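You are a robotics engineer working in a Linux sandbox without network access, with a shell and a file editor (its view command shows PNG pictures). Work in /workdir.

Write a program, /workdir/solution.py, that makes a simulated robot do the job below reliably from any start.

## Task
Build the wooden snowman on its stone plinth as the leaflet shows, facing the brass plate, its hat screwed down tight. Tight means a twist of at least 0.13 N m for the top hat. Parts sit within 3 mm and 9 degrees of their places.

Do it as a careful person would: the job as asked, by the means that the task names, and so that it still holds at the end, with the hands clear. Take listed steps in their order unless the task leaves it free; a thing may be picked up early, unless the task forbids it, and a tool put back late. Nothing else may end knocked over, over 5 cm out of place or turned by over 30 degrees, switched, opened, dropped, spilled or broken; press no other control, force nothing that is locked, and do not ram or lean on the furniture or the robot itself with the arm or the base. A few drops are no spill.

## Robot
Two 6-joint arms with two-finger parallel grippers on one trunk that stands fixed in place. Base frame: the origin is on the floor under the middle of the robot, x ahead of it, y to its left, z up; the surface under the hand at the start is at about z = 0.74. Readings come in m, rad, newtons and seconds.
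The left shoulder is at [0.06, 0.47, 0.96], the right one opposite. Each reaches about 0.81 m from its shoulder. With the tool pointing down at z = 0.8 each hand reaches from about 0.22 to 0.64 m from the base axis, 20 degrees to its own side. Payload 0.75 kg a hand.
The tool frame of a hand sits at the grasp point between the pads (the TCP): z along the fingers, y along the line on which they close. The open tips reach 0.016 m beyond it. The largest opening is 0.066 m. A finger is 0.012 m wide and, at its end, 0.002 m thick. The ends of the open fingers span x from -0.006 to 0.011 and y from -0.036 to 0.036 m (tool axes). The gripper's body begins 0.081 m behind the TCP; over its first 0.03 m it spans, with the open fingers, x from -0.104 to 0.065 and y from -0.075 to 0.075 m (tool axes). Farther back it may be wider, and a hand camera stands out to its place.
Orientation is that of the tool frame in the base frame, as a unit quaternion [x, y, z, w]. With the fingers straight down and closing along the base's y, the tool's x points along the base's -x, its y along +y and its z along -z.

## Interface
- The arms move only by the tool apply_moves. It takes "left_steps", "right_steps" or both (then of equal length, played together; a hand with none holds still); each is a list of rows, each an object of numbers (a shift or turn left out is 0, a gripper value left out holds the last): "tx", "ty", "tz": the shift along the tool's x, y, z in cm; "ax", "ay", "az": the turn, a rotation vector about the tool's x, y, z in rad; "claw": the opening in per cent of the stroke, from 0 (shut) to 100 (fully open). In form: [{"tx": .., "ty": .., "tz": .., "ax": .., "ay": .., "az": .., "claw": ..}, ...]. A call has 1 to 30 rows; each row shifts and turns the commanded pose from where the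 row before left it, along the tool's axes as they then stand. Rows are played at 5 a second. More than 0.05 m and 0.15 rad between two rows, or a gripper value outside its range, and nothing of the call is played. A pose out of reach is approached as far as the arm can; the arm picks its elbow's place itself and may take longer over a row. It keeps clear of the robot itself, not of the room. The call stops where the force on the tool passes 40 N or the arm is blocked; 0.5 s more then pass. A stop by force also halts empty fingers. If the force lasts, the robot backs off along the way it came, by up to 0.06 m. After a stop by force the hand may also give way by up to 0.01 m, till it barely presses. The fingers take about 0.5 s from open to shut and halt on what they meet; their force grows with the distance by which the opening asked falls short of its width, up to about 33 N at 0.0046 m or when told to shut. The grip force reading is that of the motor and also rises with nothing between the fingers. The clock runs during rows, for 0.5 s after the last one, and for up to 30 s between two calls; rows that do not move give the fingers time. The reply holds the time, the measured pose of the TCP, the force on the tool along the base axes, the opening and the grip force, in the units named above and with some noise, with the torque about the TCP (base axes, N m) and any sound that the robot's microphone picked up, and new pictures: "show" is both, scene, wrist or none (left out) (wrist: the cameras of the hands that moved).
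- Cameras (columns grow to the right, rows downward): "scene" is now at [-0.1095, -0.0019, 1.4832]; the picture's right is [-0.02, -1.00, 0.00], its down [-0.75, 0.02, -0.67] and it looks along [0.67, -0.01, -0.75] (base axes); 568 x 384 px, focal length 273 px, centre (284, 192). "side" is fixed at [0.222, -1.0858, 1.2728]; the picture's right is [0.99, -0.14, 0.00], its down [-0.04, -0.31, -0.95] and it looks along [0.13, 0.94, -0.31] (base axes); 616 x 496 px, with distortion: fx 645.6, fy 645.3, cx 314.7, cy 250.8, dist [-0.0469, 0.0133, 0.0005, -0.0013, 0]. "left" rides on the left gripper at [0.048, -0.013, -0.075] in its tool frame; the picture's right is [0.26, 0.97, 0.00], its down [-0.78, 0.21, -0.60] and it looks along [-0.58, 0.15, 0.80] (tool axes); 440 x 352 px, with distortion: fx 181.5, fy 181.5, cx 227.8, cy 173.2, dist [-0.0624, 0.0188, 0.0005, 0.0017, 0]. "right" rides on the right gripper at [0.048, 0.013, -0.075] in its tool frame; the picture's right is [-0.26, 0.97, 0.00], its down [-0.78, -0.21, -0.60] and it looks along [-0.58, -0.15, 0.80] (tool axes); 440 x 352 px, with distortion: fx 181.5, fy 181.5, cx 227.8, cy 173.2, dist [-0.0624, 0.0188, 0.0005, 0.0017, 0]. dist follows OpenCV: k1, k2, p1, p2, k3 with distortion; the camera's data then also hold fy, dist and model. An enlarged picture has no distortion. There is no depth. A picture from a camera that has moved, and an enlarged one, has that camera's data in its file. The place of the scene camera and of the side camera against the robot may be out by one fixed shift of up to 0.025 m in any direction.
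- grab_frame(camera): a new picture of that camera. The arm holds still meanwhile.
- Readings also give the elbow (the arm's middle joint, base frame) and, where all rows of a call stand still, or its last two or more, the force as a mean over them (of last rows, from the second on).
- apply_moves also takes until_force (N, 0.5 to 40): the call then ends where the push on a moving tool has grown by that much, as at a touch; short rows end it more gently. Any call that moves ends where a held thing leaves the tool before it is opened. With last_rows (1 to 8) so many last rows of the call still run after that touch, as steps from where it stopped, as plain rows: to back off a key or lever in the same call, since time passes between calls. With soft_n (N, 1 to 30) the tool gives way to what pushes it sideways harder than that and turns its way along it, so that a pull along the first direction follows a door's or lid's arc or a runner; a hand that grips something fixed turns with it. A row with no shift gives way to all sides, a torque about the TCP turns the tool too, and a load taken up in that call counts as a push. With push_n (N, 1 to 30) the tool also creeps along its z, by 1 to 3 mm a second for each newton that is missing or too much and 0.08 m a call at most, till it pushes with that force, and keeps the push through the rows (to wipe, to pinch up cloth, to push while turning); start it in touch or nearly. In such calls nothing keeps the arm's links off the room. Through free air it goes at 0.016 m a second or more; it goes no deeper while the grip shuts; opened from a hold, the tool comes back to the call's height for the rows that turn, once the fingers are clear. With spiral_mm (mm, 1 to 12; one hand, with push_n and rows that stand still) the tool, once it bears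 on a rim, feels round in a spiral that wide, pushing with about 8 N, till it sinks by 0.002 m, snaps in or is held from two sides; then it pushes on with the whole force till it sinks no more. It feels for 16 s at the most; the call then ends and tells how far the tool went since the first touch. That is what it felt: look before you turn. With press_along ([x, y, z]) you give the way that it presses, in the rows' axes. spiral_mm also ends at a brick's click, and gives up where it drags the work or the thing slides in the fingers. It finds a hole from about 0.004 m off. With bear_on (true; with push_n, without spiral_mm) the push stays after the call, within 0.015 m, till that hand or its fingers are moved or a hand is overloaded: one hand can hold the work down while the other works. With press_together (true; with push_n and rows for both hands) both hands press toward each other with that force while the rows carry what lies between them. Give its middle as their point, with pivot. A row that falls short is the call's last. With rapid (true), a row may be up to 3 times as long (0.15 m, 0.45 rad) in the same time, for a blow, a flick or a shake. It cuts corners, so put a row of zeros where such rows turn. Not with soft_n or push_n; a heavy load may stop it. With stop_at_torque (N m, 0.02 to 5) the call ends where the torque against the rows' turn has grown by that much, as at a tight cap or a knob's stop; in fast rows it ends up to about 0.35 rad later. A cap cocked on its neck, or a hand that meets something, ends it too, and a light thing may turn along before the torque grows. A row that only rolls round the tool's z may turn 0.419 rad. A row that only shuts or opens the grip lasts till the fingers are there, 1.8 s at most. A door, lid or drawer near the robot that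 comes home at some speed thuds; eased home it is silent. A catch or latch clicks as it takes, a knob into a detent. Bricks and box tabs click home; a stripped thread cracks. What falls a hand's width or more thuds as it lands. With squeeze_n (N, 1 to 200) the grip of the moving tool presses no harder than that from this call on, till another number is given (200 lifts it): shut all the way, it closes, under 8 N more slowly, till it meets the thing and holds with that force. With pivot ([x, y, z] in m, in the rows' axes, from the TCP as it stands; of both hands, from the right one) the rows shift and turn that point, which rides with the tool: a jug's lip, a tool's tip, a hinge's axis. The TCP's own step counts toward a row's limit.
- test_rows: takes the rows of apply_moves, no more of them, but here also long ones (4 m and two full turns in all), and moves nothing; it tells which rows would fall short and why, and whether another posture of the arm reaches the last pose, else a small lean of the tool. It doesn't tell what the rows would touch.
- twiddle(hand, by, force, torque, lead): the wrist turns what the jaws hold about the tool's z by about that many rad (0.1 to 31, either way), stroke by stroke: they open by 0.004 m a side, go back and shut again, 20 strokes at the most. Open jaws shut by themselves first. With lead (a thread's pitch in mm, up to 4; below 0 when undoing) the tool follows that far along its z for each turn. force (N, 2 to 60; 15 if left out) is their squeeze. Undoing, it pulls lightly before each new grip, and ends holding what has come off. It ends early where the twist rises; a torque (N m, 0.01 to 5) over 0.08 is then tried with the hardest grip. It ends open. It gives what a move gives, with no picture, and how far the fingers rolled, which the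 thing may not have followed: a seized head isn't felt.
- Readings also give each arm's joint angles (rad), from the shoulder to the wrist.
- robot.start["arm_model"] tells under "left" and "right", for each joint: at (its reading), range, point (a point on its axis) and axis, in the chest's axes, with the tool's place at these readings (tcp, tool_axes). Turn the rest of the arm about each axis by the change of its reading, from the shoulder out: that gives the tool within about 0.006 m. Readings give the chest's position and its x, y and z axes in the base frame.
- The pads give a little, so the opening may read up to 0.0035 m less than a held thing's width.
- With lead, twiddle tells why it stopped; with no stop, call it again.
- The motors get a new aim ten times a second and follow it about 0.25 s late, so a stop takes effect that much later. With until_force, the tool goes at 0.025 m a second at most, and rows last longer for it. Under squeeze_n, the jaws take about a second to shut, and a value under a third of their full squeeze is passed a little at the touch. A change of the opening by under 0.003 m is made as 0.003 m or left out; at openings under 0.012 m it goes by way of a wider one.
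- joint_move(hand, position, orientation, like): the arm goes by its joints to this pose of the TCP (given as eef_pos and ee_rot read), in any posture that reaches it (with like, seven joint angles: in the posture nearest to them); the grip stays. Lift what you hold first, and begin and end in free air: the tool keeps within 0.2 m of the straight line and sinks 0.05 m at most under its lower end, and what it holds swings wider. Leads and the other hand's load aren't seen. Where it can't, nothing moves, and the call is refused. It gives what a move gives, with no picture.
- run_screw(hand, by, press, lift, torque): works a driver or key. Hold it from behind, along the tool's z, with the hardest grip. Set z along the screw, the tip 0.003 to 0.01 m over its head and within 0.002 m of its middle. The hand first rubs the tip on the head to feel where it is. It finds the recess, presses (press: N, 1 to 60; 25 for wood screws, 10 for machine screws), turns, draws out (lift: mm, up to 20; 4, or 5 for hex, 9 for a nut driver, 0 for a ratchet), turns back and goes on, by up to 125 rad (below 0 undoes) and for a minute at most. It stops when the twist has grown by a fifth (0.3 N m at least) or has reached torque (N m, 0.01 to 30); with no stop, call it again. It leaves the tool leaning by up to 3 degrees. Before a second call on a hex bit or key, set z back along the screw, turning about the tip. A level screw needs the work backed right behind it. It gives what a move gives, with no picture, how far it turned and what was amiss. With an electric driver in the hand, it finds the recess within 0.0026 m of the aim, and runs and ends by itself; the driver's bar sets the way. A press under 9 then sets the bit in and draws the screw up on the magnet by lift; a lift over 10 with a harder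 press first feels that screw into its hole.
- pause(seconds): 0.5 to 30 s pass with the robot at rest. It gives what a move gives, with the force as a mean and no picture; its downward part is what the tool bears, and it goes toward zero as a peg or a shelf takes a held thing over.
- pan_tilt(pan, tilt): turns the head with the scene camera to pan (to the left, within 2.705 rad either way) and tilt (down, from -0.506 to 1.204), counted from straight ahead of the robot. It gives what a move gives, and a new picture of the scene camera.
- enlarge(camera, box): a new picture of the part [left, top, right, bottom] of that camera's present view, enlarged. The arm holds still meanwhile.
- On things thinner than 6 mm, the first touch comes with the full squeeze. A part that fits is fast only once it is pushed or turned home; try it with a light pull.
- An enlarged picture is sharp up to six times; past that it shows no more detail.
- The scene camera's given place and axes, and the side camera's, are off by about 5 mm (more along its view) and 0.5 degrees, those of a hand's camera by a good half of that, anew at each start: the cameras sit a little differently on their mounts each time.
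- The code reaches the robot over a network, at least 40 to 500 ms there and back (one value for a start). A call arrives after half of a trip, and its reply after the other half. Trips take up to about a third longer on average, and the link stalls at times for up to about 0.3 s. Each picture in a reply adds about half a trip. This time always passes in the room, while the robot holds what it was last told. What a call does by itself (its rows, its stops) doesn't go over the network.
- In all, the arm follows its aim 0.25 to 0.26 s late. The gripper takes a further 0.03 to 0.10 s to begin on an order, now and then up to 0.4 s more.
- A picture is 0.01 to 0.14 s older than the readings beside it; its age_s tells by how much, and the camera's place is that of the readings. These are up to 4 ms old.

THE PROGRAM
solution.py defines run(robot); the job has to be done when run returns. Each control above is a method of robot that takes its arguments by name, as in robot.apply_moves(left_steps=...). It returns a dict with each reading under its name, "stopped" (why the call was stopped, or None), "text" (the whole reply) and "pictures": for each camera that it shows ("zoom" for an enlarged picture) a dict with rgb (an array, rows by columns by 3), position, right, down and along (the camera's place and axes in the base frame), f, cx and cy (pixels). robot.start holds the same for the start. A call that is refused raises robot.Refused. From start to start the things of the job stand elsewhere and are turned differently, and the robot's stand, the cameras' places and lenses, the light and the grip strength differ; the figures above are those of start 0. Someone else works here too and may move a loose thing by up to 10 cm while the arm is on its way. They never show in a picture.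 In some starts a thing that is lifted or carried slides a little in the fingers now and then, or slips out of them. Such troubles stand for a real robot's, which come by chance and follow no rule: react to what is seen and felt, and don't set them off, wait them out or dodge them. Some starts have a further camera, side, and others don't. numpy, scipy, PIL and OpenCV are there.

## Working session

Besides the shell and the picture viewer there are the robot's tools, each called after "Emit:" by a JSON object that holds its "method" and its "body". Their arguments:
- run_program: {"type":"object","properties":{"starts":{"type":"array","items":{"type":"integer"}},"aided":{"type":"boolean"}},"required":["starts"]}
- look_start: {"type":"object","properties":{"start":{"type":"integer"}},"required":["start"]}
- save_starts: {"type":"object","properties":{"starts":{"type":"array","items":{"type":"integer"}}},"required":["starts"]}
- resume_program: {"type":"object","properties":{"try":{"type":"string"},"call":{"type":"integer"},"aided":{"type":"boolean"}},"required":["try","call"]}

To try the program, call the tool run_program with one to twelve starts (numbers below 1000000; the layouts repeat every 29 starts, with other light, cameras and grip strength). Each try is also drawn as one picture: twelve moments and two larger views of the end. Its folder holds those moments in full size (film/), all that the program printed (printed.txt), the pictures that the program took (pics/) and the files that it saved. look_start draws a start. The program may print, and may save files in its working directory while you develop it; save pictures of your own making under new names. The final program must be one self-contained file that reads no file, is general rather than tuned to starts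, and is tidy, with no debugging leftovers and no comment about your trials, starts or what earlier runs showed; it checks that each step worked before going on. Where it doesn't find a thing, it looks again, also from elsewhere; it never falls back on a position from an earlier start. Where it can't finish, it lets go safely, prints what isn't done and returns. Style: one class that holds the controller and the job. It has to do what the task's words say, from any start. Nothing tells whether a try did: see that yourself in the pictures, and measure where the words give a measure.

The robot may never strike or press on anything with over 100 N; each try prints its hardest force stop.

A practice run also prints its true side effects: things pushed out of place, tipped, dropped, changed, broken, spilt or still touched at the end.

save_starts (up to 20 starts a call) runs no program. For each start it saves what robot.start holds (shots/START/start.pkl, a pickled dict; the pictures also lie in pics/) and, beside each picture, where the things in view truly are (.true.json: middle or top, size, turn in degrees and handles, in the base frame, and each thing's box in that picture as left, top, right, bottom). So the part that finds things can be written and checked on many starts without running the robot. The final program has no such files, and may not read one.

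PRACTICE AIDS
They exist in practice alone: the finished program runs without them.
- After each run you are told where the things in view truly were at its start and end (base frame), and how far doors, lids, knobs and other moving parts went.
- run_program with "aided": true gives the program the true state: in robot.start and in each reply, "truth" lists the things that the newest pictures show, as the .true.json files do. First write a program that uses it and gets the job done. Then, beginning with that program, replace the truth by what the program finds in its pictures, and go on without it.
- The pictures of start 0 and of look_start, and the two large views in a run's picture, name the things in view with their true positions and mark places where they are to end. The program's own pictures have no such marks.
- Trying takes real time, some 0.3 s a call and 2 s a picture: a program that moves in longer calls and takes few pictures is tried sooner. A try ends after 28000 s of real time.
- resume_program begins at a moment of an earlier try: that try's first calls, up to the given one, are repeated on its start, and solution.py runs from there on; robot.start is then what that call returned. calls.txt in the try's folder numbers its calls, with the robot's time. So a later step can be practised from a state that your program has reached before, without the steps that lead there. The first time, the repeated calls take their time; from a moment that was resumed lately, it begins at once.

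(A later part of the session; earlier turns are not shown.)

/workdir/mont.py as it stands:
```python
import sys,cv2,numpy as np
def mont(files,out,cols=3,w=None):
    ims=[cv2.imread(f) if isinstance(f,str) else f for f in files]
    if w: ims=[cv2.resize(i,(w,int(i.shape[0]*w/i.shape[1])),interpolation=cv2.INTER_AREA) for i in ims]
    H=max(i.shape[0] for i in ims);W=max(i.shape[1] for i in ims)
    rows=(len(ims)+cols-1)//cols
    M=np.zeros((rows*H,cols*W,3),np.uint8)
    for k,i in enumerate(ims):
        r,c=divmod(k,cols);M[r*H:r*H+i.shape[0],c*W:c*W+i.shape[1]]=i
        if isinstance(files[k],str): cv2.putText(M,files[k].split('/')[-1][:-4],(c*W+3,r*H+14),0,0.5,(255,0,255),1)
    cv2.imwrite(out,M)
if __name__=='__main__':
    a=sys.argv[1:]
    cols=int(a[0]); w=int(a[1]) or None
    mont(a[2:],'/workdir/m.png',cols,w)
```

```bash
cd /workdir && cat src/h_see.py src/h_tsurvey.py
```

```text
    # ------------------------------------------------------------ seeing with a hand's camera

    def snap(self, arm, focus=None):
        """An undistorted picture of all that a hand's camera sees, or an enlarged one of some points."""
        size = arm.lens.size
        middle = half = size / 2
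        if focus is not None:
            places = pixels(arm.lens, carry(inverse(world(arm.camera)), focus))
            half = half * np.clip(((np.ptp(places, axis=0) + 30) / size).max(), 1 / 3, 1)
            middle = np.clip((places.min(0) + places.max(0)) / 2, half, size - half)
        box = np.rint(np.r_[middle - half, middle + half]).astype(int).tolist()
        return picture(self.robot.enlarge(camera=arm.name, box=box)['pictures']['zoom'])

    def sights(self, pic, camera, things, screens):
        return [Record(pic=pic, camera=camera, body=thing, screens=[other for other in screens if other is not thing])
                for thing in things]

    def calibrate_camera(self, arm):
        """Finds how the camera truly sits on its hand from the finger tips in its picture."""
        pic = self.snap(arm)
        arm.fingers.shape = both_fingers(FINGER_TIP, arm.width)
        sights = self.sights(pic, loosen(arm.camera, doubt(.3, 3)), [arm.fingers], [])
        search(sights, [arm.camera])
        refine(sights, [arm.camera])
        self.show(sights)  #D
        return sights[0].support > .7

    def match(self, pic, camera, mover, things, fingers=(), subject=None):
        """Fits the body that bears the camera, and the things in view. The subject, and what fits badly, is
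        sought farther off; what still doesn't fit is left out. Gives the names of those things."""
        sights = [sight for sight in self.sights(pic, camera, things, [*self.known(), *fingers]) if len(outline(sight).points) > 8]
        before, missed = [(item, item.frame, item.spread) for item in [mover] + things], []
        while True:
            for item, item.frame, spread in before:
                loosen(item, spread if item is mover else spread + item.sway * .002)
            if not sights:
                return missed
            bodies = [mover] + [sight.body for sight in sights]
            search([sight for sight in sights if sight.body.parent is not mover], [mover])
            for sight in sights:
                if sight.body.parent is None:
                    search([sight], [sight.body], 1500)
            refine(sights, bodies, (6, 3, 2))
            for sight in [sight for sight in sights if sight.support < .45 or sight.body is subject]:
                refind(sight, sights, fingers)
            refine(sights, bodies, (2,))
            self.show(sights)  #D
            poor = [sight.body.name for sight in sights if sight.support < .4 and sight.count > 15]
            for sight in sights:
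                sight.body.support = sight.support
                if sight.count > 15:
                    sight.body.amiss = sight.support < .33
            if not poor:
                return missed
            sights, missed = [sight for sight in sights if sight.body.name not in poor], missed + poor

    def look(self, arm, *needed, focus=None):
        """Fits the hand's true pose, and the things near it, to a fresh picture of the hand's camera.
        The far end of a held stick shows only through the narrow gap between the fingers."""
        arm.view, arm.fingers.shape = self.snap(arm, focus), both_fingers(WHOLE_FINGER, arm.width)
        believed, arm.fingers.margin = arm.hand.frame, (-.5 if arm.held and arm.width < 8 * MM else 1.5) * MM
        rates = np.hstack([joint_rates(arm.side, arm.joints + arm.error[:6], shift(-arm.error[6:]) @ believed),
                           np.vstack([np.zeros((3, 3)), believed[:3, :3].T])])
        expected = rates @ arm.spread @ rates.T + doubt(.03, .15)
        near = [thing for thing in self.known()
                if thing.kind != 'leaflet' and np.linalg.norm(world(thing)[:3, 3] - believed[:3, 3]) < .4]
        if arm.held and arm.held.parent is arm.hand:
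            arm.held.frame, arm.held.spread = arm.held.anchor, about(inverse(arm.held.anchor), GRIPPED)
        missed = self.match(arm.view, arm.camera, loosen(arm.hand, expected), near, [arm.fingers], arm.held)
        gain = arm.spread @ rates.T @ np.linalg.inv(expected)
        self.innovation = twist(believed, arm.hand.frame)  #D
        arm.error = arm.error + gain @ twist(believed, arm.hand.frame)
        arm.spread = arm.spread - gain @ (expected - arm.hand.spread) @ gain.T
        tall = [self.things[name] for name in ('plinth', 'block') if self.things[name].amiss]
        for thing in [*needed, *tall]:
            thing.misses = (thing.misses + 1) * (thing.name in missed)
            if thing.misses:
                raise Trouble(f'the {thing.name} is not where it was')

    def find_tip(self, arm):
        """Finds how far a held stick has swung or slid in the fingers from where the last picture shows its tip.
        Tells whether it has."""
        stick, to_camera = arm.held, inverse(arm.camera.frame)
        beyond = overhang(arm.view, to_camera @ stick.frame)
        print('TIP', beyond and round(beyond / MM, 1))  #D
        if beyond is None or abs(beyond) < 2 * MM:
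            return False
        ray = unit(carry(to_camera @ stick.frame, -Z * beyond))
        frames = [shift(PINCH) @ pose(Y * angle) @ shift(-PINCH) @ stick.frame for angle in np.linspace(-.2, .2, 201)]
        swung = max(frames, key=lambda frame: unit((to_camera @ frame)[:3, 3]) @ ray)
        sight = self.sights(arm.view, arm.camera, [stick], [arm.fingers])[0]
        stick.anchor = stick.frame = fittest(sight, [swung, stick.frame @ shift(-Z * beyond)])
        print('   swung', stick.frame is swung)  #D
        return True

    def vantage(self, point, direction, distance, arms=None):
        """Brings an empty hand's camera to look at a point from about a direction, and gives its arm."""
        rays = [(0, direction)] + [(tilt, rot(swing(Z, direction) + 1e-9) @ rot(spoke * tilt * DEG) @ Z)
                                   for tilt in (15, 30, 45) for spoke in spokes(8)]
        options = []
        for arm, (tilt, ray) in itertools.product([arm for arm in arms or self.arms if not arm.held], rays):
            gaze = pose(swing(Z, unit((-.3, 0, .95))), arm.camera.frame[:3, 3])
            tools = pose(swing(Z, -ray + 1e-9), point + ray * distance) @ SPINS @ inverse(gaze)
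            ways = np.abs(joints_for(arm.side, tools) - arm.joints).max(1)
            options += [(cost, arm, tool) for cost, tool in zip(strain(arm, tools) + tilt / 15 + ways / 4, tools) if cost < np.inf]
        for _, arm, tool in sorted(options, key=lambda option: option[0]):
            if self.roomy(arm, tool, min(.035, distance / 9)):
                self.use(arm)
                self.claw(arm, WIDEST)
                self.travel(arm, self.solve(arm, tool))
                return arm
        raise Trouble('no hand can look there')

    def inspect(self, thing):
        """Looks at a part from a safe distance, and finds anew how it is turned about its axis.
        A loose part that doesn't bear a close look counts as lost."""
        frame, turns, seated, loose = world(thing), PARTS[thing.name].turns, self.entered(thing), thing.parent is None
        aside = frame[:3, 1] if thing.kind in ('buttoned', 'head') else X * (thing.kind in ('broom', 'nose'))
        direction = rot(spokes(3)[thing.misses % 3] * 25 * DEG * (thing.misses > 0)) @ (frame[:3, 2] if seated else unit(Z - .5 * aside))
        arm = self.vantage(carry(frame, PARTS[thing.name].grips[0].point), direction, .15 if seated else .2)
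        for close in (False, True)[:1 + (turns < ROUND and thing.parent is not self.things['block'])]:
            thing.support = 0
            self.look(arm, *[thing] * (not loose), focus=carry(world(thing), thing.skin) if close else None)
            if loose and thing.support < .55:
                return self.lose(thing)
            if close:
                turn_to_fit(self.sights(arm.view, arm.camera, [thing], self.known() + [arm.fingers])[0], 2 * np.pi / turns, 4)
        print('inspect', thing.name, twist(frame, world(thing)) / np.repeat([DEG, MM], 3), np.sqrt(thing.spread[2, 2]) / DEG)  #D

    def watch(self, arm, place, guided):
        """Looks closely at the held part by a place, and gives its twist from the seat. Where a hole or a
        post guides the part, that tells how it lies in the fingers."""
        thing = arm.held
        mouth = carry(self.seat(place, place.entry), np.multiply(cuboid((-20, 20), (-20, 20), (-30, 0)), MM))
        sunk = place.entry - twist(self.seat(place), world(thing))[5] > 6 * MM
        if guided:
            self.lodge(thing, place, (1, 1, 1, 0, 0, 1))
        try:
            self.look(arm, *filter(None, [not sunk and thing, place.base]), focus=np.vstack([mouth, carry(world(thing), thing.skin)]))
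        finally:
            if guided:
                self.hold(arm, thing)
        return twist(self.seat(place), world(thing))
    # ------------------------------------------------------------ finding things

    def panorama(self):
        """A sharp picture of the table from the head, pieced together from enlarged ones at one brightness."""
        raw = self.note(self.robot.pan_tilt(pan=0, tilt=.95))['pictures']['scene']
        whole, zoom = picture(raw), 4
        corners = pixels(whole, carry(inverse(whole.told), cuboid((.15, .8), (-.56, .56), (TABLE, TABLE + .19))))
        low, high = np.maximum(corners.min(0), 0).astype(int), np.minimum(corners.max(0), whole.size).astype(int)
        step = whole.size // zoom
        canvas = np.zeros((*(zoom * (high - low))[::-1], 3), np.float32)
        starts = [np.linspace(first, last - size, int(np.ceil((last - first) / size))).astype(int).tolist()
                  for first, last, size in zip(low, high, step)]
        for left, top in itertools.product(*starts):
            box = [left, top, left + int(step[0]), top + int(step[1])]
            tile = np.float32(self.robot.enlarge(camera='scene', box=box)['pictures']['zoom']['rgb'])
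            small = cv2.resize(tile, tuple(step.tolist()), interpolation=cv2.INTER_AREA)
            gain = np.median((raw['rgb'][top:box[3], left:box[2]] + 1.0) / (small + 1), axis=(0, 1))
            (x, y), (width, height) = zoom * ((left, top) - low), zoom * step
            canvas[y:y + height, x:x + width] = cv2.resize(tile, (width, height)) * gain
        return lens_picture(canvas, whole.focal * zoom, (whole.centre + .5 - low) * zoom - .5, whole.told)

    def seek(self, pic, camera, thing, middle, reach):
        """Searches a picture around a point for a lost thing: first upright on the table, and then fallen."""
        big = thing.name not in PARTS
        pitch = (6 if big else 3) * MM
        spots = np.stack(np.meshgrid(*[np.arange(mid - size, mid + size, pitch) for mid, size in zip(middle, reach)], 0), -1).reshape(-1, 3)
        turns = range(-135, -44, 3) if thing.kind == 'leaflet' else range(0, 360, 6) if big else (0, 30, 60)
        rests = [standing(thing.kind, 0, 0, turn * DEG) for turn in turns if thing.kind in STANDS]
        if rests:
            self.identify(pic, camera, thing, rests, spots, self.solids()[len(TRUNK):])
        if thing.lost and thing.dropped:
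            rests += [pose(Z * turn * DEG) @ lying(thing, *way) for way in LIES.get(thing.kind, ()) for turn in range(0, 360, 8)]
            taken = []
            for other in self.known():
                solids = solids_at(other.shape, world(other))
                if other.kind in ('plinth', 'block'):
                    slab = solids.pop(0)
                    spots[gaps(spots + Z * (TABLE + 10 * MM), [slab]) < 0, 2] = slab.facets[..., 2].max() - TABLE
                taken += solids
            self.identify(pic, camera, thing, rests, spots, taken)

    def identify(self, pic, camera, thing, rests, spots, taken):
        """Takes a lost thing for found where its outline, with all that rides on it, lies on a picture's edges."""
        riders = [other for other in self.things.values() if any(item is thing for item in lineage(other))]
        probe = body(np.eye(4), shape=shape(*[placed(other.shape, inverse(world(thing)) @ world(other)) for other in riders]))
        big, sight = thing.name not in PARTS, Record(pic=pic, camera=camera, body=probe, screens=self.known())
        scale = pic.focal / np.linalg.norm(world(camera)[:3, 3] - spots.mean(0) - Z * TABLE)
        coarse = blanked(shrunk(pic, max(1, (4.8 if big else 2.4) * MM * scale)), world(camera), taken)
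        spots = spots[gaps(spots + Z * (TABLE + 10 * MM), taken) > 10 * MM]
        before, results = (camera.frame, camera.spread * (camera is self.head)), []
        for probe.frame in scan(coarse, camera, probe, np.array(rests), spots, 12):
            upright, camera.frame = probe.frame[2, 2] > .9, before[0]
            level = pose(probe.frame[:3, :3].T, thing.skin.mean(0) * (not upright))
            sway = ON_TABLE if upright else about(level, ON_TABLE + doubt(2, .5)) + doubt(15 * Z * (thing.kind == 'arm'))
            bodies = [loosen(probe, doubt(2 * Z * big, (4, 4, 0)) if upright else sway / 2), loosen(camera, before[1])]
            search([sight], [probe])
            refine([sight], bodies)
            if upright and not big:
                turn_to_fit(sight, 2 * np.pi / PARTS[thing.name].turns)
            results.append((sight.support * (sight.count > 15), probe.frame, sway, camera.frame, camera.spread))
            if results[-1][0] > .9:
                break
        print('seek', thing.name, [round(float(r[0]), 2) for r in results])  #D
        support, frame, sway, *fitted = max(results, key=lambda result: result[0], default=(0, None, None))
        found = support > (.65 if big else .74)
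        camera.frame, camera.spread = fitted if found else before
        if found:
            thing.frame, thing.parent, thing.lost, thing.stirred = frame, None, False, True
            self.attach(thing, None, sway)
            thing.spread = thing.spread + doubt(4 * Z * (not big))

    def bare_table(self, pic):
        """The spots around which the head camera sees nothing but table."""
        spots = np.stack(np.meshgrid(np.arange(.26, .56, .02), np.arange(-.34, .35, .02), TABLE), -1).reshape(-1, 3)
        around = np.vstack([spokes(24) * radius for radius in (.01, .025, .04, .055)])
        places = pixels(pic, carry(inverse(world(self.head)), spots[:, None] + around))
        columns, rows = np.moveaxis(np.clip(np.rint(places), 0, pic.size - 1).astype(int), -1, 0)
        colours = np.log(pic.colours[rows, columns] + 10)
        even = np.ptp(colours, axis=1).max(1) < .25
        plain = np.abs(colours.mean(1) - np.median(colours[even], axis=(0, 1))).max(1) < .2 if even.any() else even
        vacated = [(*thing.frame[:2, 3], TABLE) for thing in self.known() if thing.name in PARTS and thing.parent is None]
        return np.vstack([spots[even & plain], *vacated])

    def survey(self):
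        """Parks the arms, checks in the head camera's view what stands on the table, and seeks what is lost."""
        for arm in self.arms:
            self.park(arm)
        pic = self.panorama()
        if self.head is None:
            self.head = body(pic.told, about(pose(pic.told[:3, :3].T), doubt((.4, .4, 0), (0, 0, 14))))
        else:
            loosen(self.head, doubt(.1, 2))
            standing_things = [thing for thing in self.known() if thing.parent is None]
            for name in self.match(pic, self.head, self.head, standing_things):
                self.lose(self.things[name])
        for thing in list(self.things.values()) * 2:
            thing.amiss = False
            if thing.lost:
                self.seek(pic, self.head, thing, *((.72, 0), (.16, .35)) if thing.kind == 'leaflet' else ((.46, .06), (.27, .46)))
        self.bare = np.vstack([self.bare, self.bare_table(pic)])

    def seek_by_hand(self, thing):
        """Seeks a lost thing with a hand's camera: around its last place, and then all over the table."""
        last = [thing.frame[:2, 3]] if thing.frame[:2, 3].any() else []
        for middle in last + [(x, y) for y in (.05, .32, -.22) for x in (.54, .33)]:
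            try:
                arm = self.vantage(np.r_[middle, TABLE], Z, .34)
            except Trouble:
                continue
            self.look(arm)
            self.seek(self.snap(arm), arm.camera, thing, middle, (.14, .16))
            if not thing.lost:
                return
        raise Trouble(f'the {thing.name} is nowhere to be seen')
```

```bash
cd /workdir && cat dev/mont.py | head -20; cd runs/050_start92/ov && python3 /workdir/dev/mont.py 3 620 096.jpg 099.jpg 100.jpg 101.jpg 102.jpg 103.jpg 106.jpg 109.jpg 110.jpg
```

```text
cat: dev/mont.py: No such file or directory
python3.13: can't open file '/workdir/dev/mont.py': [Errno 2] No such file or directory
```

View /workdir/m.png

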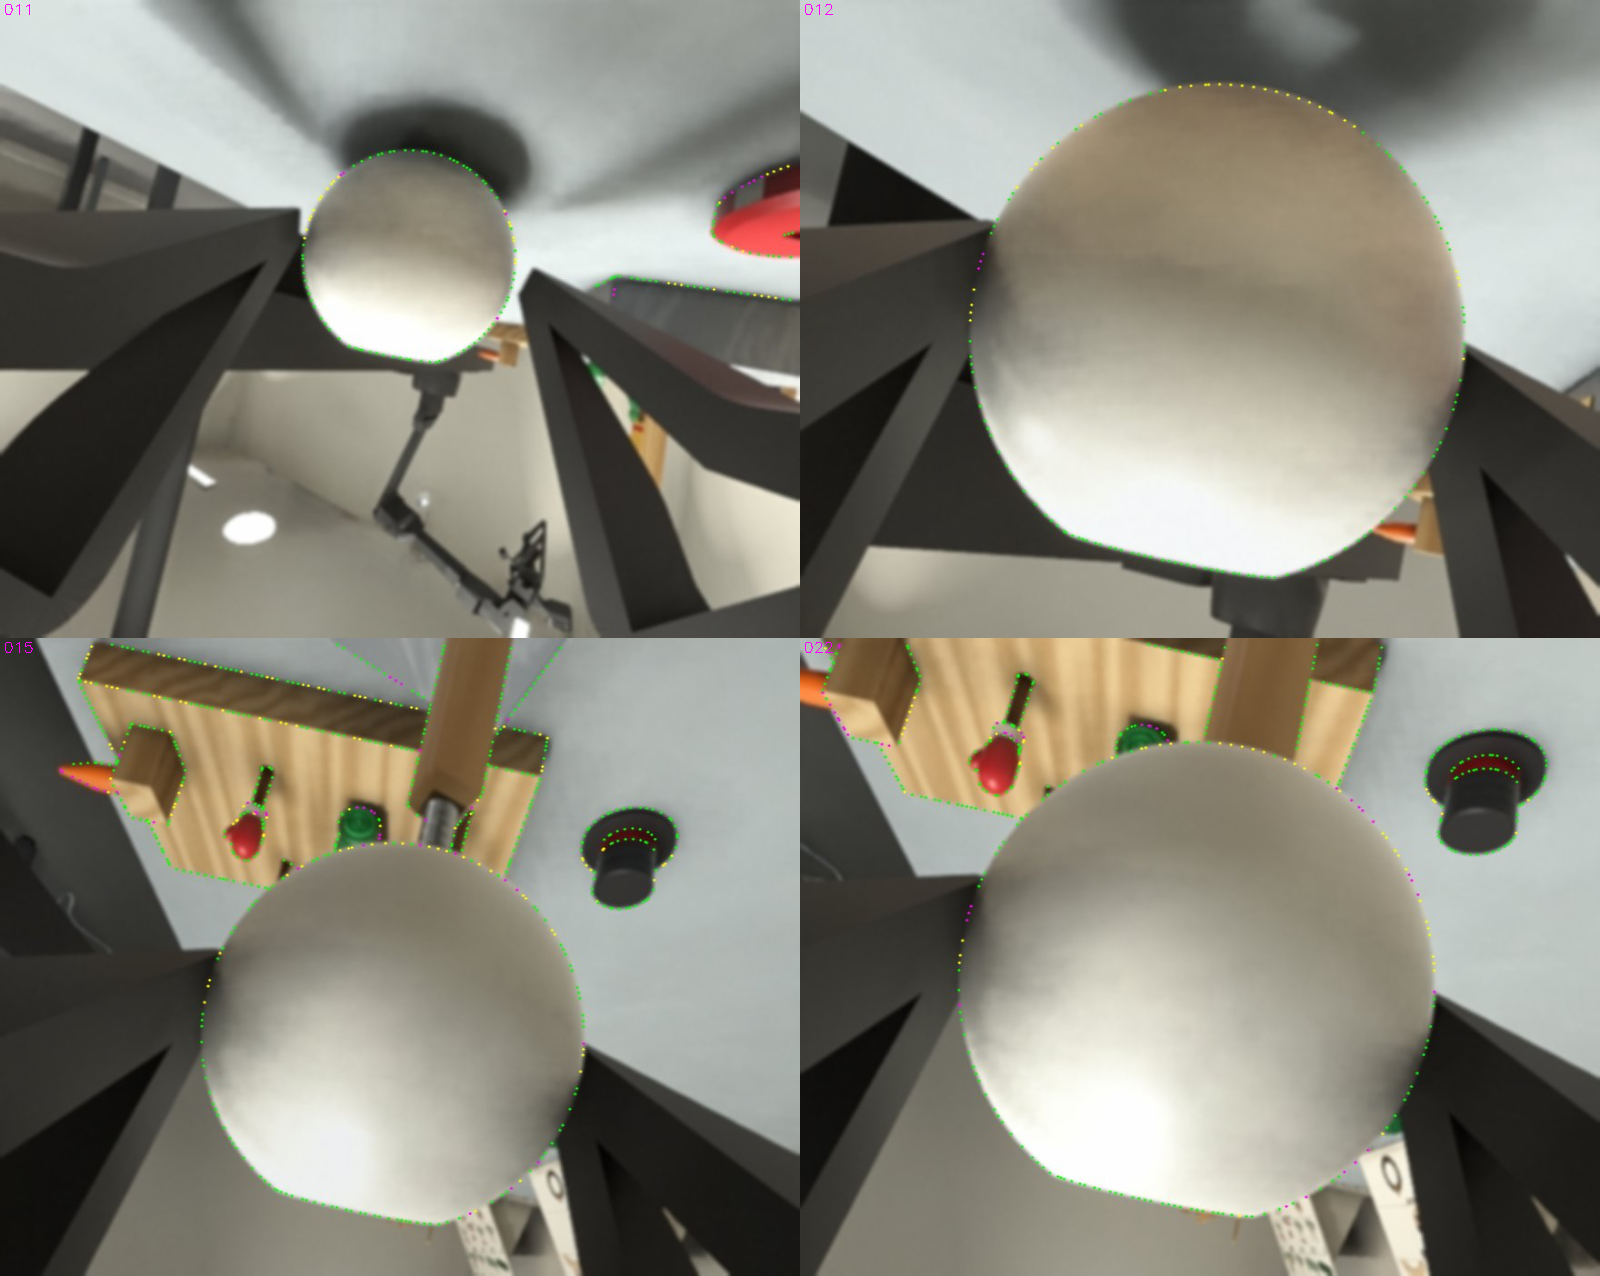

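```bash
cd /workdir/runs/050_start92/ov && python3 /workdir/mont.py 3 620 096.jpg 099.jpg 100.jpg 101.jpg 102.jpg 103.jpg 106.jpg 109.jpg 110.jpg
```

```text
(no output)
```

View /workdir/m.png

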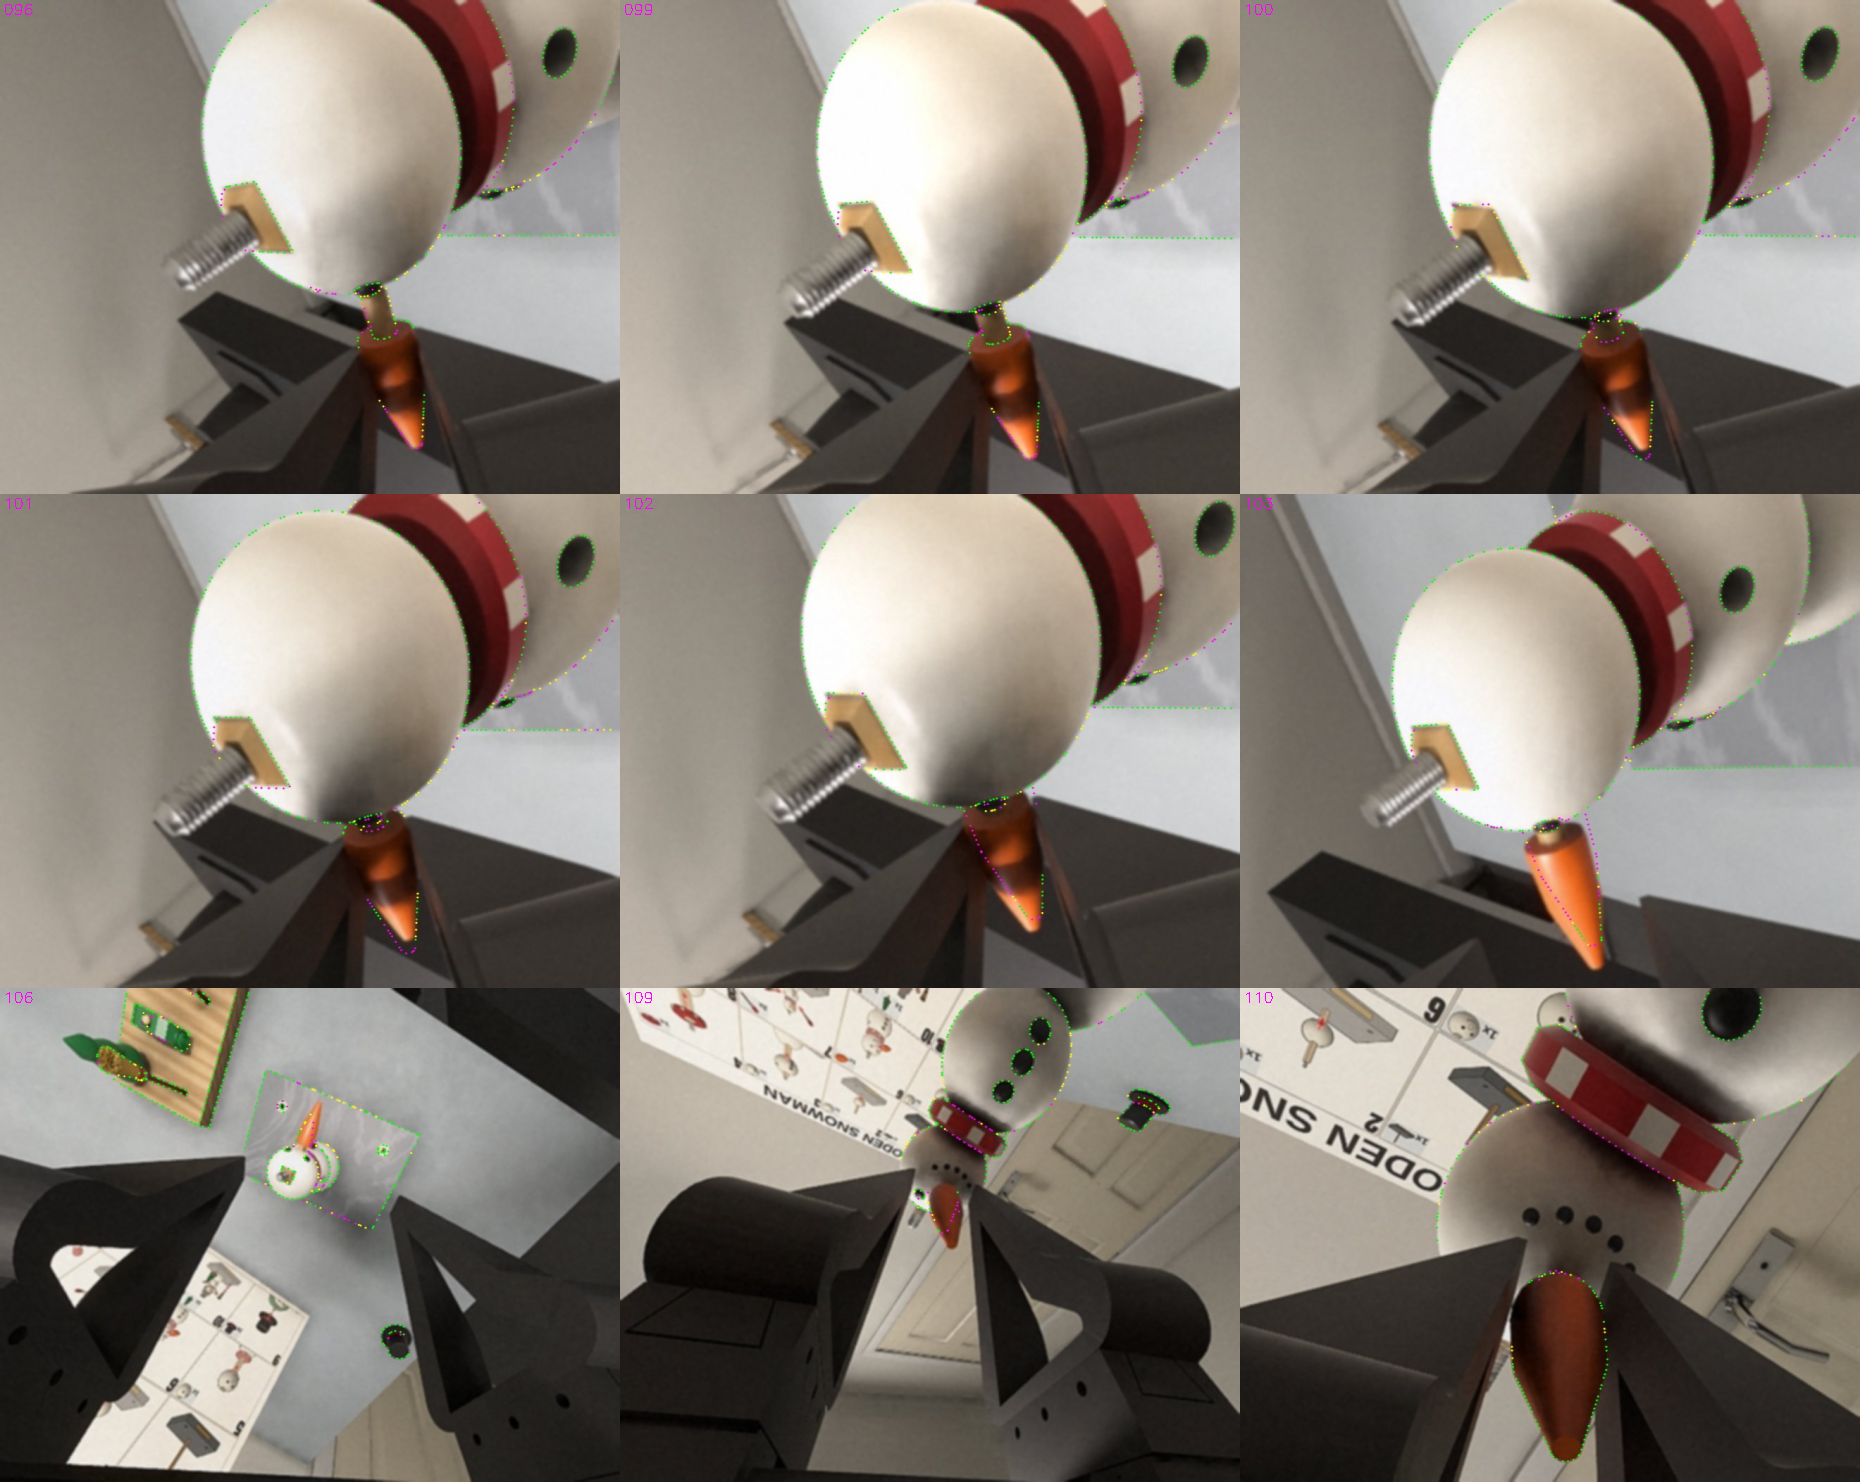

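```bash
cd /workdir && awk '/===== left arm/{p=1} p' runs/050_start98/log.txt | grep -v "joints off" | head -150 | cut -c1-190
```

```text
===== left arm c 533 t 0
  [240 c536] block:163/0.93 leftar:15/1.00 righta:32/0.81 earmuf:50/0.80 tree:50/0.92 broom:31/1.00 [-0.   -0.   -0.01  0.1   0.15 -0.72]
inspect left arm [ 0.06 -0.1   0.6   0.68 -1.1   0.02] 3.5251887897275784
PLAN left arm 0.1036067349743157 right 30.000000000000004 0.014
  [241 c539] block:145/0.92 leftar:56/0.89 righta:27/0.96 earmuf:80/0.79 tree:56/0.79 [-0.04  0.06  0.06  0.21  0.94  0.28]
approach [ 0.16  0.13  0.31 -1.01  1.29  0.57]
  [242 c541] block:146/0.90 leftar:69/0.88 righta:15/1.00 earmuf:89/0.79 tree:49/0.82 [-0.29  0.16  0.09  0.78  0.68 -1.29]
  [243 c543] block:138/0.87 leftar:74/0.89 righta:16/1.00 earmuf:105/0.77 tree:40/0.88 [-0.04 -0.   -0.02 -0.02  0.05 -0.01]
  [244 c545] block:142/0.85 leftar:76/0.87 righta:23/1.00 earmuf:105/0.77 tree:36/0.86 [-0.01 -0.02 -0.02  0.24 -0.14 -0.04]
  [245 c547] block:133/0.88 leftar:73/0.90 righta:14/1.00 earmuf:105/0.78 tree:42/0.88 [-0.01  0.    0.04 -0.31  0.17 -0.35]
  [246 c549] block:140/0.86 leftar:77/0.87 righta:18/1.00 earmuf:101/0.76 tree:41/0.85 [ 0.02 -0.03 -0.02 -0.04 -0.11  0.14]
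take off 3 [-0.21 -0.09 -0.  ] [-0.43 -0.72  2.31]
width 0.0138 0.014
  [247 c552] block:112/0.97 leftar:104/0.85 earmuf:46/0.89 [-0.01  0.   -0.01  0.22  0.05 -0.1 ]
draw 0.004000000000000111 [0. 0.] [-0.65 -0.1  -0.26  0.02 -0.05  4.49] [-0.    0.    0.07 -0.94  0.1  -0.  ]
  [248 c554] block:119/0.96 leftar:106/0.83 earmuf:55/0.91 [ 0.03 -0.03 -0.   -0.03 -0.11  0.34]
draw 0.008494097543646602 [ 0.57 -0.8 ] [-0.87 -0.15 -0.01 -0.    0.08  7.83] [-0.    0.    0.2  -0.5   0.67 -0.  ]
  [249 c557] block:70/0.89 leftar:163/0.84 earmuf:24/0.79 [-0.05  0.01  0.02 -0.09  0.12 -0.45]
in hand [-0.68  0.19  0.23  0.1   0.72 -0.42] 0.0131
PLACE 0 0 0.08620697611451968
  [250 c559] plinth:113/0.75 largeb:32/1.00 button:59/0.71 scarf:27/0.56 head:14/1.00 leftar:62/0.87 earmuf:14/1.00 [ 0.03 -0.03  0.01 -0.21 -0.11  0.22]
  [251 c561] block:25/0.80 plinth:103/0.75 largeb:30/1.00 button:53/0.70 scarf:30/0.60 head:38/0.97 nose:13/1.00 leftar:62/0.94 earmuf:11/1.00 [ 0.11 -0.15  0.31 -1.43  0.03  1.58]
      refind left arm 77.5 80.4 [ 0.12 -0.24  0.4   0.17 -0.24] False
  [252 c563] plinth:166/0.83 largeb:43/1.00 button:89/0.79 scarf:42/0.62 head:64/0.88 nose:37/0.95 leftar:109/0.90 [ 0.01 -0.    0.01 -0.25  0.08 -0.13]
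steer 17.0 [-0.06 -0.45 -0.23  2.2  -1.41 17.66] [0. 0.] 1.0
  [253 c565] plinth:153/0.80 largeb:47/0.94 button:86/0.77 scarf:45/0.64 head:68/0.94 nose:39/1.00 leftar:108/0.84 [-0.06  0.06  0.    0.21  0.27 -0.42]
steer 16.0 [ 0.08  0.29 -0.04 -2.55  0.77 15.59] [0. 0.] 1.0
  [254 c567] plinth:161/0.79 largeb:44/0.98 button:90/0.83 scarf:46/0.61 head:64/1.00 nose:36/0.94 leftar:109/0.89 [-0.03  0.02 -0.02  0.22  0.15 -0.31]
steer 15.5 [ 0.13  0.01  0.03  1.09  0.63 15.54] [0. 0.] 0.9
  [255 c569] plinth:159/0.83 largeb:46/0.93 button:85/0.81 scarf:47/0.66 head:68/1.00 nose:38/1.00 leftar:107/0.83 [ 0.01 -0.    0.02  0.    0.   -0.09]
steer 15.0 [-0.14 -0.08 -0.27 -0.52  0.48 14.95] [0. 0.] 0.9
  [256 c571] plinth:165/0.82 largeb:46/0.96 button:85/0.82 scarf:48/0.65 head:67/1.00 nose:38/0.95 leftar:106/0.87 [-0.   -0.02 -0.   -0.06  0.03  0.1 ]
steer 15.0 [-0.19 -0.17  0.32  0.09  0.46 15.72] [0. 0.] 0.9
  [257 c573] plinth:144/0.77 largeb:45/0.91 button:81/0.79 scarf:43/0.58 head:72/1.00 nose:38/1.00 leftar:118/0.84 [-0.   -0.01 -0.02  0.05  0.02 -0.1 ]
steer 12.9 [ 0.11  0.25  0.27 -3.56  1.71 14.07] [0. 0.] 0.8
  [258 c575] plinth:128/0.77 largeb:44/0.95 button:86/0.73 scarf:44/0.59 head:70/1.00 nose:28/1.00 leftar:105/0.88 [ 0.03 -0.    0.02 -0.08 -0.13  0.08]
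steer 11.3 [ 0.23  0.65  0.16 -6.78  3.1  11.55] [0. 0.] 1.0
      refind left arm 46.0 54.0 [ 0.06  0.16 -0.36  0.04 -0.39] False
  [259 c577] plinth:137/0.72 largeb:44/0.95 button:89/0.81 scarf:43/0.58 head:79/1.00 nose:26/0.96 leftar:112/0.77 [ 0.   -0.01  0.   -0.05  0.11 -0.06]
steer 8.8 [ 0.31  0.53 -0.08 -2.5   3.58 10.4 ] [0. 0.] 0.8
  [260 c579] plinth:141/0.74 largeb:42/0.90 button:82/0.77 scarf:46/0.50 head:71/1.00 nose:27/1.00 leftar:108/0.77 [ 0.05 -0.    0.05 -0.23  0.11  0.13]
steer 7.6 [-0.06 -0.1   0.13 -1.11  3.24 10.39] [0. 0.] 0.1
      refind left arm 54.8 67.5 [-0.17  0.65 -0.92 -0.26  0.4 ] False
  [261 c581] plinth:128/0.78 largeb:46/0.96 button:87/0.78 scarf:45/0.51 head:75/0.99 nose:25/0.48 leftar:118/0.82 [ 0.03  0.01  0.03  0.05 -0.06 -0.09]
steer 5.1 [ 0.99  0.64 -0.14 -4.48  5.02  9.78] [0. 0.] 0.6
  [262 c583] plinth:136/0.79 largeb:43/1.00 button:90/0.73 scarf:43/0.58 head:80/0.97 nose:23/1.00 leftar:106/0.75 [-0.03 -0.01  0.03  0.11 -0.15 -0.33]
steer 2.0 [ 1.04 -0.14  0.14 -0.4   6.27  8.31] [0. 0.] 1.0
      refind left arm -28.0 -20.7 [-3.98 -0.46 -0.02  0.23  3.43] False
  [263 c586] plinth:120/0.64 largeb:43/0.77 button:83/0.64 scarf:44/0.66 head:71/0.86 nose:22/0.91 leftar:122/0.26 [ 0.04  0.01  0.07 -0.3  -0.08  0.38]
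  [264 c586] plinth:120/0.65 largeb:43/0.77 button:84/0.61 scarf:44/0.66 head:71/0.85 nose:22/0.91 [ 0.04  0.01  0.07 -0.3  -0.08  0.38]
steer -0.4 [ 0.61  0.21  0.19 -0.   -0.    4.59] [0. 0.] 2.0
      refind left arm -21.4 -13.0 [-0.02  0.48  0.04 -0.12  9.09] False
  [265 c588] plinth:113/0.69 largeb:46/0.76 button:80/0.69 scarf:42/0.62 head:81/0.80 nose:20/1.00 leftar:118/0.28 [ 0.03 -0.02 -0.03 -0.42 -0.16  0.44]
  [266 c588] plinth:113/0.68 largeb:42/0.83 button:82/0.68 scarf:42/0.62 head:77/0.84 nose:20/1.00 [ 0.03 -0.02 -0.03 -0.42 -0.16  0.44]
steer -3.0 [ 0.49 -0.43 -0.56 -0.   -0.   -0.28] [0. 0.] 1.8
  [267 c590] plinth:121/0.67 largeb:38/0.92 button:82/0.72 scarf:44/0.73 head:76/0.83 nose:20/0.85 leftar:125/0.25 [ 0.03 -0.    0.01 -0.27 -0.15  0.38]
  [268 c590] plinth:121/0.67 largeb:38/0.92 button:82/0.72 scarf:44/0.73 head:76/0.83 nose:20/0.85 [ 0.03 -0.    0.01 -0.27 -0.15  0.38]
steer 0.0 [ 0.13  0.13 -0.19 -0.04  0.39 -0.56] [0. 0.] -95.9
  [269 c592] plinth:134/0.82 largeb:40/0.85 button:92/0.74 scarf:48/0.69 head:67/0.93 nose:20/1.00 leftar:125/0.22 [-0.08  0.08 -0.02  0.39  0.25 -0.23]
  [270 c592] plinth:134/0.82 largeb:40/0.85 button:92/0.74 scarf:48/0.69 head:67/0.93 nose:20/1.00 [-0.08  0.08 -0.02  0.39  0.25 -0.23]
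steer 0.0 [ 0.01 -0.23 -0.21  0.51  0.5  -0.12] [0. 0.] -95.8
CENTRE 1.7742893860040378
  [271 c595] plinth:137/0.81 largeb:46/1.00 button:99/0.61 scarf:51/0.69 head:72/0.68 nose:39/0.97 leftar:142/0.14 [-0.04  0.09  0.11  0.37  0.14 -0.28]
  [272 c595] plinth:138/0.80 largeb:46/1.00 button:96/0.62 scarf:51/0.65 head:74/0.81 nose:38/0.97 [-0.04  0.09  0.11  0.37  0.14 -0.28]
Starting afresh: the left arm is not where it was.

  [273 c606] block:317/0.97 leafle:201/0.90 plinth:299/0.97 hat:70/0.99 [-0.   -0.1  -0.19  0.45  0.23 -0.23]
MISFIT left arm [ 2.84  3.01  1.71 -0.63  0.4   0.81]
===== right arm c 606 t 0
  [274 c609] block:145/0.94 plinth:119/0.89 largeb:28/1.00 leftar:19/0.21 righta:14/1.00 earmuf:41/0.88 tree:35/1.00 [-0.   -0.1  -0.19  0.45  0.23 -0.23]
  [275 c609] block:145/0.94 plinth:118/0.89 largeb:29/1.00 righta:14/1.00 earmuf:41/0.88 tree:35/1.00 [-0.   -0.1  -0.19  0.45  0.23 -0.23]
inspect right arm [ 0.01  0.04 -0.04 -0.2  -0.05 -0.01] 2.104588744203377
PLAN right arm 1.2259962927819223 left 40.000000000000014 0.014
  [276 c615] block:205/0.99 plinth:122/0.91 righta:53/0.81 earmuf:48/0.65 tree:30/1.00 [ 0.11  0.06 -0.14  0.44  0.62 -0.22]
approach [0.42 0.05 0.08 0.73 0.99 0.25]
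  [277 c617] block:209/0.98 plinth:94/0.80 righta:65/0.75 earmuf:38/0.61 tree:31/1.00 [-0.26  0.09 -0.03 -0.29 -0.23  0.29]
  [278 c619] block:199/0.94 plinth:94/0.78 righta:72/0.85 earmuf:30/0.63 tree:31/1.00 [-0.02  0.01 -0.   -0.07  0.14  0.13]
take off 1 [-0.12 -0.18  0.1 ] [ 0.59 -0.83  0.39]
width 0.0138 0.014
      refind right arm 62.1 71.6 [-1.24  1.25 -0.2   0.26 -0.85] True
  [279 c622] block:223/0.99 plinth:68/0.82 righta:104/0.83 earmuf:19/0.58 tree:22/1.00 [-0.01  0.02  0.03 -0.03  0.03 -0.04]
draw 0.004 [0. 0.] [-1.98 -0.02 -0.25 -0.33  0.35  4.28] [ 0.    0.    0.01  0.1  -0.06 -0.  ]
      refind right arm 56.8 78.3 [-0.16  0.93 -0.35  0.46 -0.38] False
  [280 c624] block:226/0.99 plinth:71/0.75 righta:104/0.87 earmuf:27/0.78 tree:34/1.00 broom:12/1.00 [-0.01 -0.02 -0.01 -0.24  0.15 -0.19]
draw 0.008281972731088213 [ 0.2  -1.14] [-0.96  0.33  0.01 -0.46  0.54  7.21] [ 0.    0.    0.03  0.06  0.12 -0.  ]
      refind right arm 102.7 105.4 [ 0.4  -0.3   0.3   0.4  -0.05] True
  [281 c627] block:147/0.89 righta:174/0.82 earmuf:84/0.88 tree:14/1.00 broom:46/1.00 [ 0.02  0.03  0.    0.   -0.07  0.01]
in hand [-2.35  0.07 -0.12  0.21  0.2  -0.76] 0.0131
PLACE 0 0 0.0
  [282 c630] plinth:17/0.94 button:29/1.00 scarf:22/0.59 head:42/0.98 nose:24/0.62 righta:70/0.87 [-0.01 -0.04 -0.02 -0.2  -0.55 -0.01]
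      refind left arm -5.9 -1.9 [-1.31  0.2   0.02 -0.17 -1.67] False
  [283 c632] plinth:26/1.00 largeb:18/0.50 button:52/0.92 scarf:29/0.55 head:39/0.87 nose:44/0.82 leftar:23/0.35 righta:70/0.86 [-0.35  0.03 -0.2  -0.2   1.64 -2.76]
  [284 c632] plinth:28/1.00 largeb:19/0.63 button:52/0.81 scarf:30/0.53 head:40/0.85 nose:43/0.72 righta:70/0.86 [-0.35  0.03 -0.2  -0.2   1.64 -2.76]
      refind left arm -16.4 -7.4 [-3.83  0.2   0.05 -0.27 -6.05] True
      refind right arm 73.8 75.8 [-0.04  0.13  0.07  0.18 -0.44] False
  [285 c634] plinth:13/1.00 largeb:28/0.57 button:96/0.89 scarf:44/0.59 head:61/0.75 nose:61/0.85 leftar:35/0.29 righta:106/0.86 [-0.02  0.02 -0.09  0.13  0.01 -0.16]
      refind right arm 73.8 75.8 [-0.04  0.13  0.07  0.18 -0.44] False
  [286 c634] plinth:13/1.00 largeb:28/0.64 button:94/0.90 scarf:42/0.57 head:61/0.75 nose:61/0.85 righta:106/0.86 [-0.02  0.02 -0.09  0.13  0.01 -0.16]
steer 17.0 [-0.13  0.24  0.08 -1.21 -0.9  16.22] [0. 0.] -0.8
      refind left arm -19.0 -8.7 [-3.85  0.29  0.03 -0.28 -6.52] True
  [287 c636] plinth:14/1.00 largeb:30/0.47 button:98/0.86 scarf:42/0.62 head:62/0.84 nose:66/0.82 leftar:34/0.29 righta:106/0.86 [-0.04 -0.03  0.1  -0.07 -0.3   0.21]
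  [288 c636] plinth:14/1.00 largeb:29/0.55 button:96/0.86 scarf:42/0.62 head:59/0.83 nose:66/0.82 righta:106/0.86 [-0.04 -0.03  0.1  -0.07 -0.3   0.21]
steer 16.0 [-0.04  0.16 -0.13 -0.23 -0.47 16.11] [0. 0.] -0.8
      refind left arm -18.0 -17.4 [-3.14  0.24  0.03 -0.23 -4.56] True
  [289 c638] plinth:12/1.00 largeb:26/0.54 button:101/0.87 scarf:44/0.61 head:61/0.77 nose:70/0.89 leftar:46/0.09 righta:111/0.86 [-0.02  0.01  0.05  0.03 -0.09  0.04]
  [290 c638] plinth:12/1.00 largeb:26/0.54 button:106/0.88 scarf:43/0.60 head:61/0.77 nose:70/0.89 righta:111/0.86 [-0.02  0.01  0.05  0.03 -0.09  0.04]
steer 13.3 [ 0.03 -0.02 -0.03 -0.56  0.83 12.38] [0. 0.] -0.8
      refind left arm -20.2 -19.3 [-1.59  0.2   0.04 -0.15 -2.99] False
  [291 c640] plinth:10/1.00 largeb:30/0.37 button:98/0.87 scarf:45/0.71 head:60/0.73 nose:67/0.91 leftar:52/0.19 righta:105/0.87 [-0.04 -0.01  0.01  0.1  -0.03 -0.  ]
  [292 c640] plinth:10/1.00 button:100/0.87 scarf:44/0.70 head:63/0.75 nose:67/0.93 righta:105/0.87 [-0.04 -0.01  0.01  0.1  -0.03 -0.  ]
steer 9.6 [ 1.85 -0.3   1.01  0.24  1.78 10.82] [0. 0.] -2.0
  [293 c642] plinth:10/1.00 largeb:33/0.94 button:123/0.91 scarf:36/0.64 head:59/0.80 nose:67/0.79 leftar:54/0.15 righta:104/0.88 [-0.17 -0.11  0.05  0.21 -0.12 -0.05]
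  [294 c642] plinth:9/1.00 largeb:33/0.94 button:120/0.92 scarf:36/0.64 head:59/0.81 nose:67/0.81 righta:104/0.88 [-0.17 -0.11  0.05  0.21 -0.12 -0.05]
steer 8.0 [-1.52 -0.09 -0.63  0.17  0.27  8.16] [0. 0.] -1.0
  [295 c645] largeb:32/0.84 button:142/0.94 scarf:45/0.64 head:64/0.78 nose:67/0.88 leftar:65/0.02 righta:102/0.87 [ 0.1   0.09 -0.08 -0.3   0.25  0.03]
  [296 c645] largeb:32/0.94 button:141/0.94 scarf:46/0.63 head:65/0.78 nose:68/0.87 righta:102/0.87 [ 0.1   0.09 -0.08 -0.3   0.25  0.03]
steer 0.8 [-0.03 -0.24  0.01 -0.03  0.02  1.64] [0. 0.] -0.5
  [297 c647] largeb:32/0.91 button:142/0.94 scarf:42/0.62 head:68/0.74 nose:73/0.88 leftar:63/0.03 righta:101/0.83 [ 0.    0.08  0.07  0.02 -0.17  0.44]
  [298 c647] largeb:32/0.91 button:142/0.94 scarf:42/0.60 head:68/0.74 nose:73/0.88 righta:100/0.84 [ 0.    0.08  0.07  0.02 -0.17  0.44]
steer -1.0 [ 0.03 -0.23  0.    0.01 -0.01  0.08] [0. 0.] -0.3
      refind left arm -25.1 -24.6 [-1.26  0.1   0.   -0.11 -1.54] False
  [299 c649] largeb:32/0.66 button:148/0.94 scarf:37/0.51 head:63/0.67 nose:68/0.88 leftar:55/0.09 righta:99/0.82 [ 0.03 -0.02  0.04 -0.17 -0.13 -0.22]
  [300 c649] largeb:32/0.62 button:150/0.94 scarf:37/0.51 head:63/0.67 nose:68/0.90 righta:99/0.82 [ 0.03 -0.02  0.04 -0.17 -0.13 -0.22]
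steer 0.0 [ 0.14 -0.03 -0.11  0.57  0.32  0.24] [0. 0.] -95.6
      refind right arm 56.4 61.2 [-0.28  0.44 -0.5  -0.31  0.05] False
  [301 c651] largeb:28/0.86 button:145/0.97 scarf:40/0.47 head:61/0.77 nose:68/0.85 leftar:65/0.02 righta:101/0.82 [-0.01  0.06 -0.01  0.31  0.05  0.08]
      refind right arm 56.4 61.2 [-0.28  0.44 -0.5  -0.31  0.05] False
  [302 c651] largeb:28/0.89 button:146/0.97 scarf:40/0.47 head:62/0.77 nose:68/0.85 righta:101/0.82 [-0.01  0.06 -0.01  0.31  0.05  0.08]
steer 0.0 [-0.3   0.36 -0.13  0.37 -0.24  1.49] [0. 0.] -95.6
CENTRE -0.3443113810119936
  [303 c654] largeb:27/0.63 button:156/0.83 scarf:45/0.60 head:70/0.79 nose:63/0.83 leftar:85/0.02 righta:134/0.87 [ 0.11  0.06 -0.   -0.48  0.36  0.21]
  [304 c654] largeb:27/0.63 button:155/0.84 scarf:45/0.60 head:70/0.79 nose:63/0.83 righta:134/0.87 [ 0.11  0.06 -0.   -0.48  0.36  0.21]
left [ 1.02 -2.97 -3.28  0.31  0.09  0.94]
MISFIT right arm [ 2.02 -2.95 -2.75  1.14  0.03  1.27]
      refind left arm -3.0 -3.0 [ 2.03  0.28 -0.04  0.32  1.8 ] False
      refind broom 0.1 21.4 [ 2.33 -0.33  0.02 -0.15 -0.1 ] False
  [305 c660] block:113/0.95 plinth:127/0.80 largeb:29/0.93 button:31/0.90 scarf:20/0.70 head:55/0.89 nose:26/0.62 leftar:27/0.26 tree:14/0.86 broom:45/0.69 [ 0.07 -0.   -0.07 -0.21 -0.02  0.
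      refind broom -1.3 21.5 [ 2.39 -0.41 -0.   -0.12 -0.11] False
  [306 c660] block:112/0.96 plinth:128/0.81 largeb:29/0.93 button:30/0.90 scarf:20/0.70 head:54/0.89 nose:26/0.62 tree:13/0.85 broom:44/0.70 [ 0.07 -0.   -0.07 -0.21 -0.02  0.08]
Starting afresh: the left arm is not where it was.

  [307 c671] block:320/0.97 leafle:204/0.92 plinth:294/0.97 hat:69/0.99 [ 0.2   0.2   0.11 -0.42 -0.72  0.96]
  [308 c674] block:53/1.00 plinth:117/0.75 largeb:36/1.00 button:39/0.69 scarf:21/0.71 head:23/0.91 nose:33/0.70 leftar:24/0.38 earmuf:21/0.95 broom:87/0.90 [ 0.2   0.2   0.11 -0.42 -0.72  0
  [309 c674] block:53/1.00 plinth:116/0.76 largeb:36/1.00 button:37/0.65 scarf:20/0.70 head:21/0.90 nose:34/0.65 earmuf:20/0.95 broom:91/0.90 [ 0.2   0.2   0.11 -0.42 -0.72  0.96]
Starting afresh: the left arm is not where it was.

  [310 c685] block:321/0.96 leafle:203/0.93 plinth:294/0.97 hat:69/0.99 [ 0.07  0.06 -0.02 -0.53  0.51 -0.97]
  [311 c689] plinth:54/0.93 largeb:44/0.89 button:46/0.70 scarf:12/0.83 head:25/0.92 leftar:39/0.62 broom:92/0.89 [ 0.07  0.06 -0.02 -0.53  0.51 -0.97]
      refind left arm -16.2 -7.3 [-3.52 -0.12  0.01 -0.41 -1.67] False
  [312 c690] plinth:30/0.87 largeb:31/1.00 button:123/0.92 scarf:32/0.78 head:72/0.96 nose:18/0.89 leftar:109/0.39 [ 0.14  0.2  -0.06  1.42  1.31  0.13]
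```

```bash
cd /workdir/runs/050_start98/ov && python3 /workdir/mont.py 3 620 252.jpg 256.jpg 257.jpg 258.jpg 260.jpg 262.jpg 263.jpg 265.jpg 271.jpg
```

```text
(no output)
```

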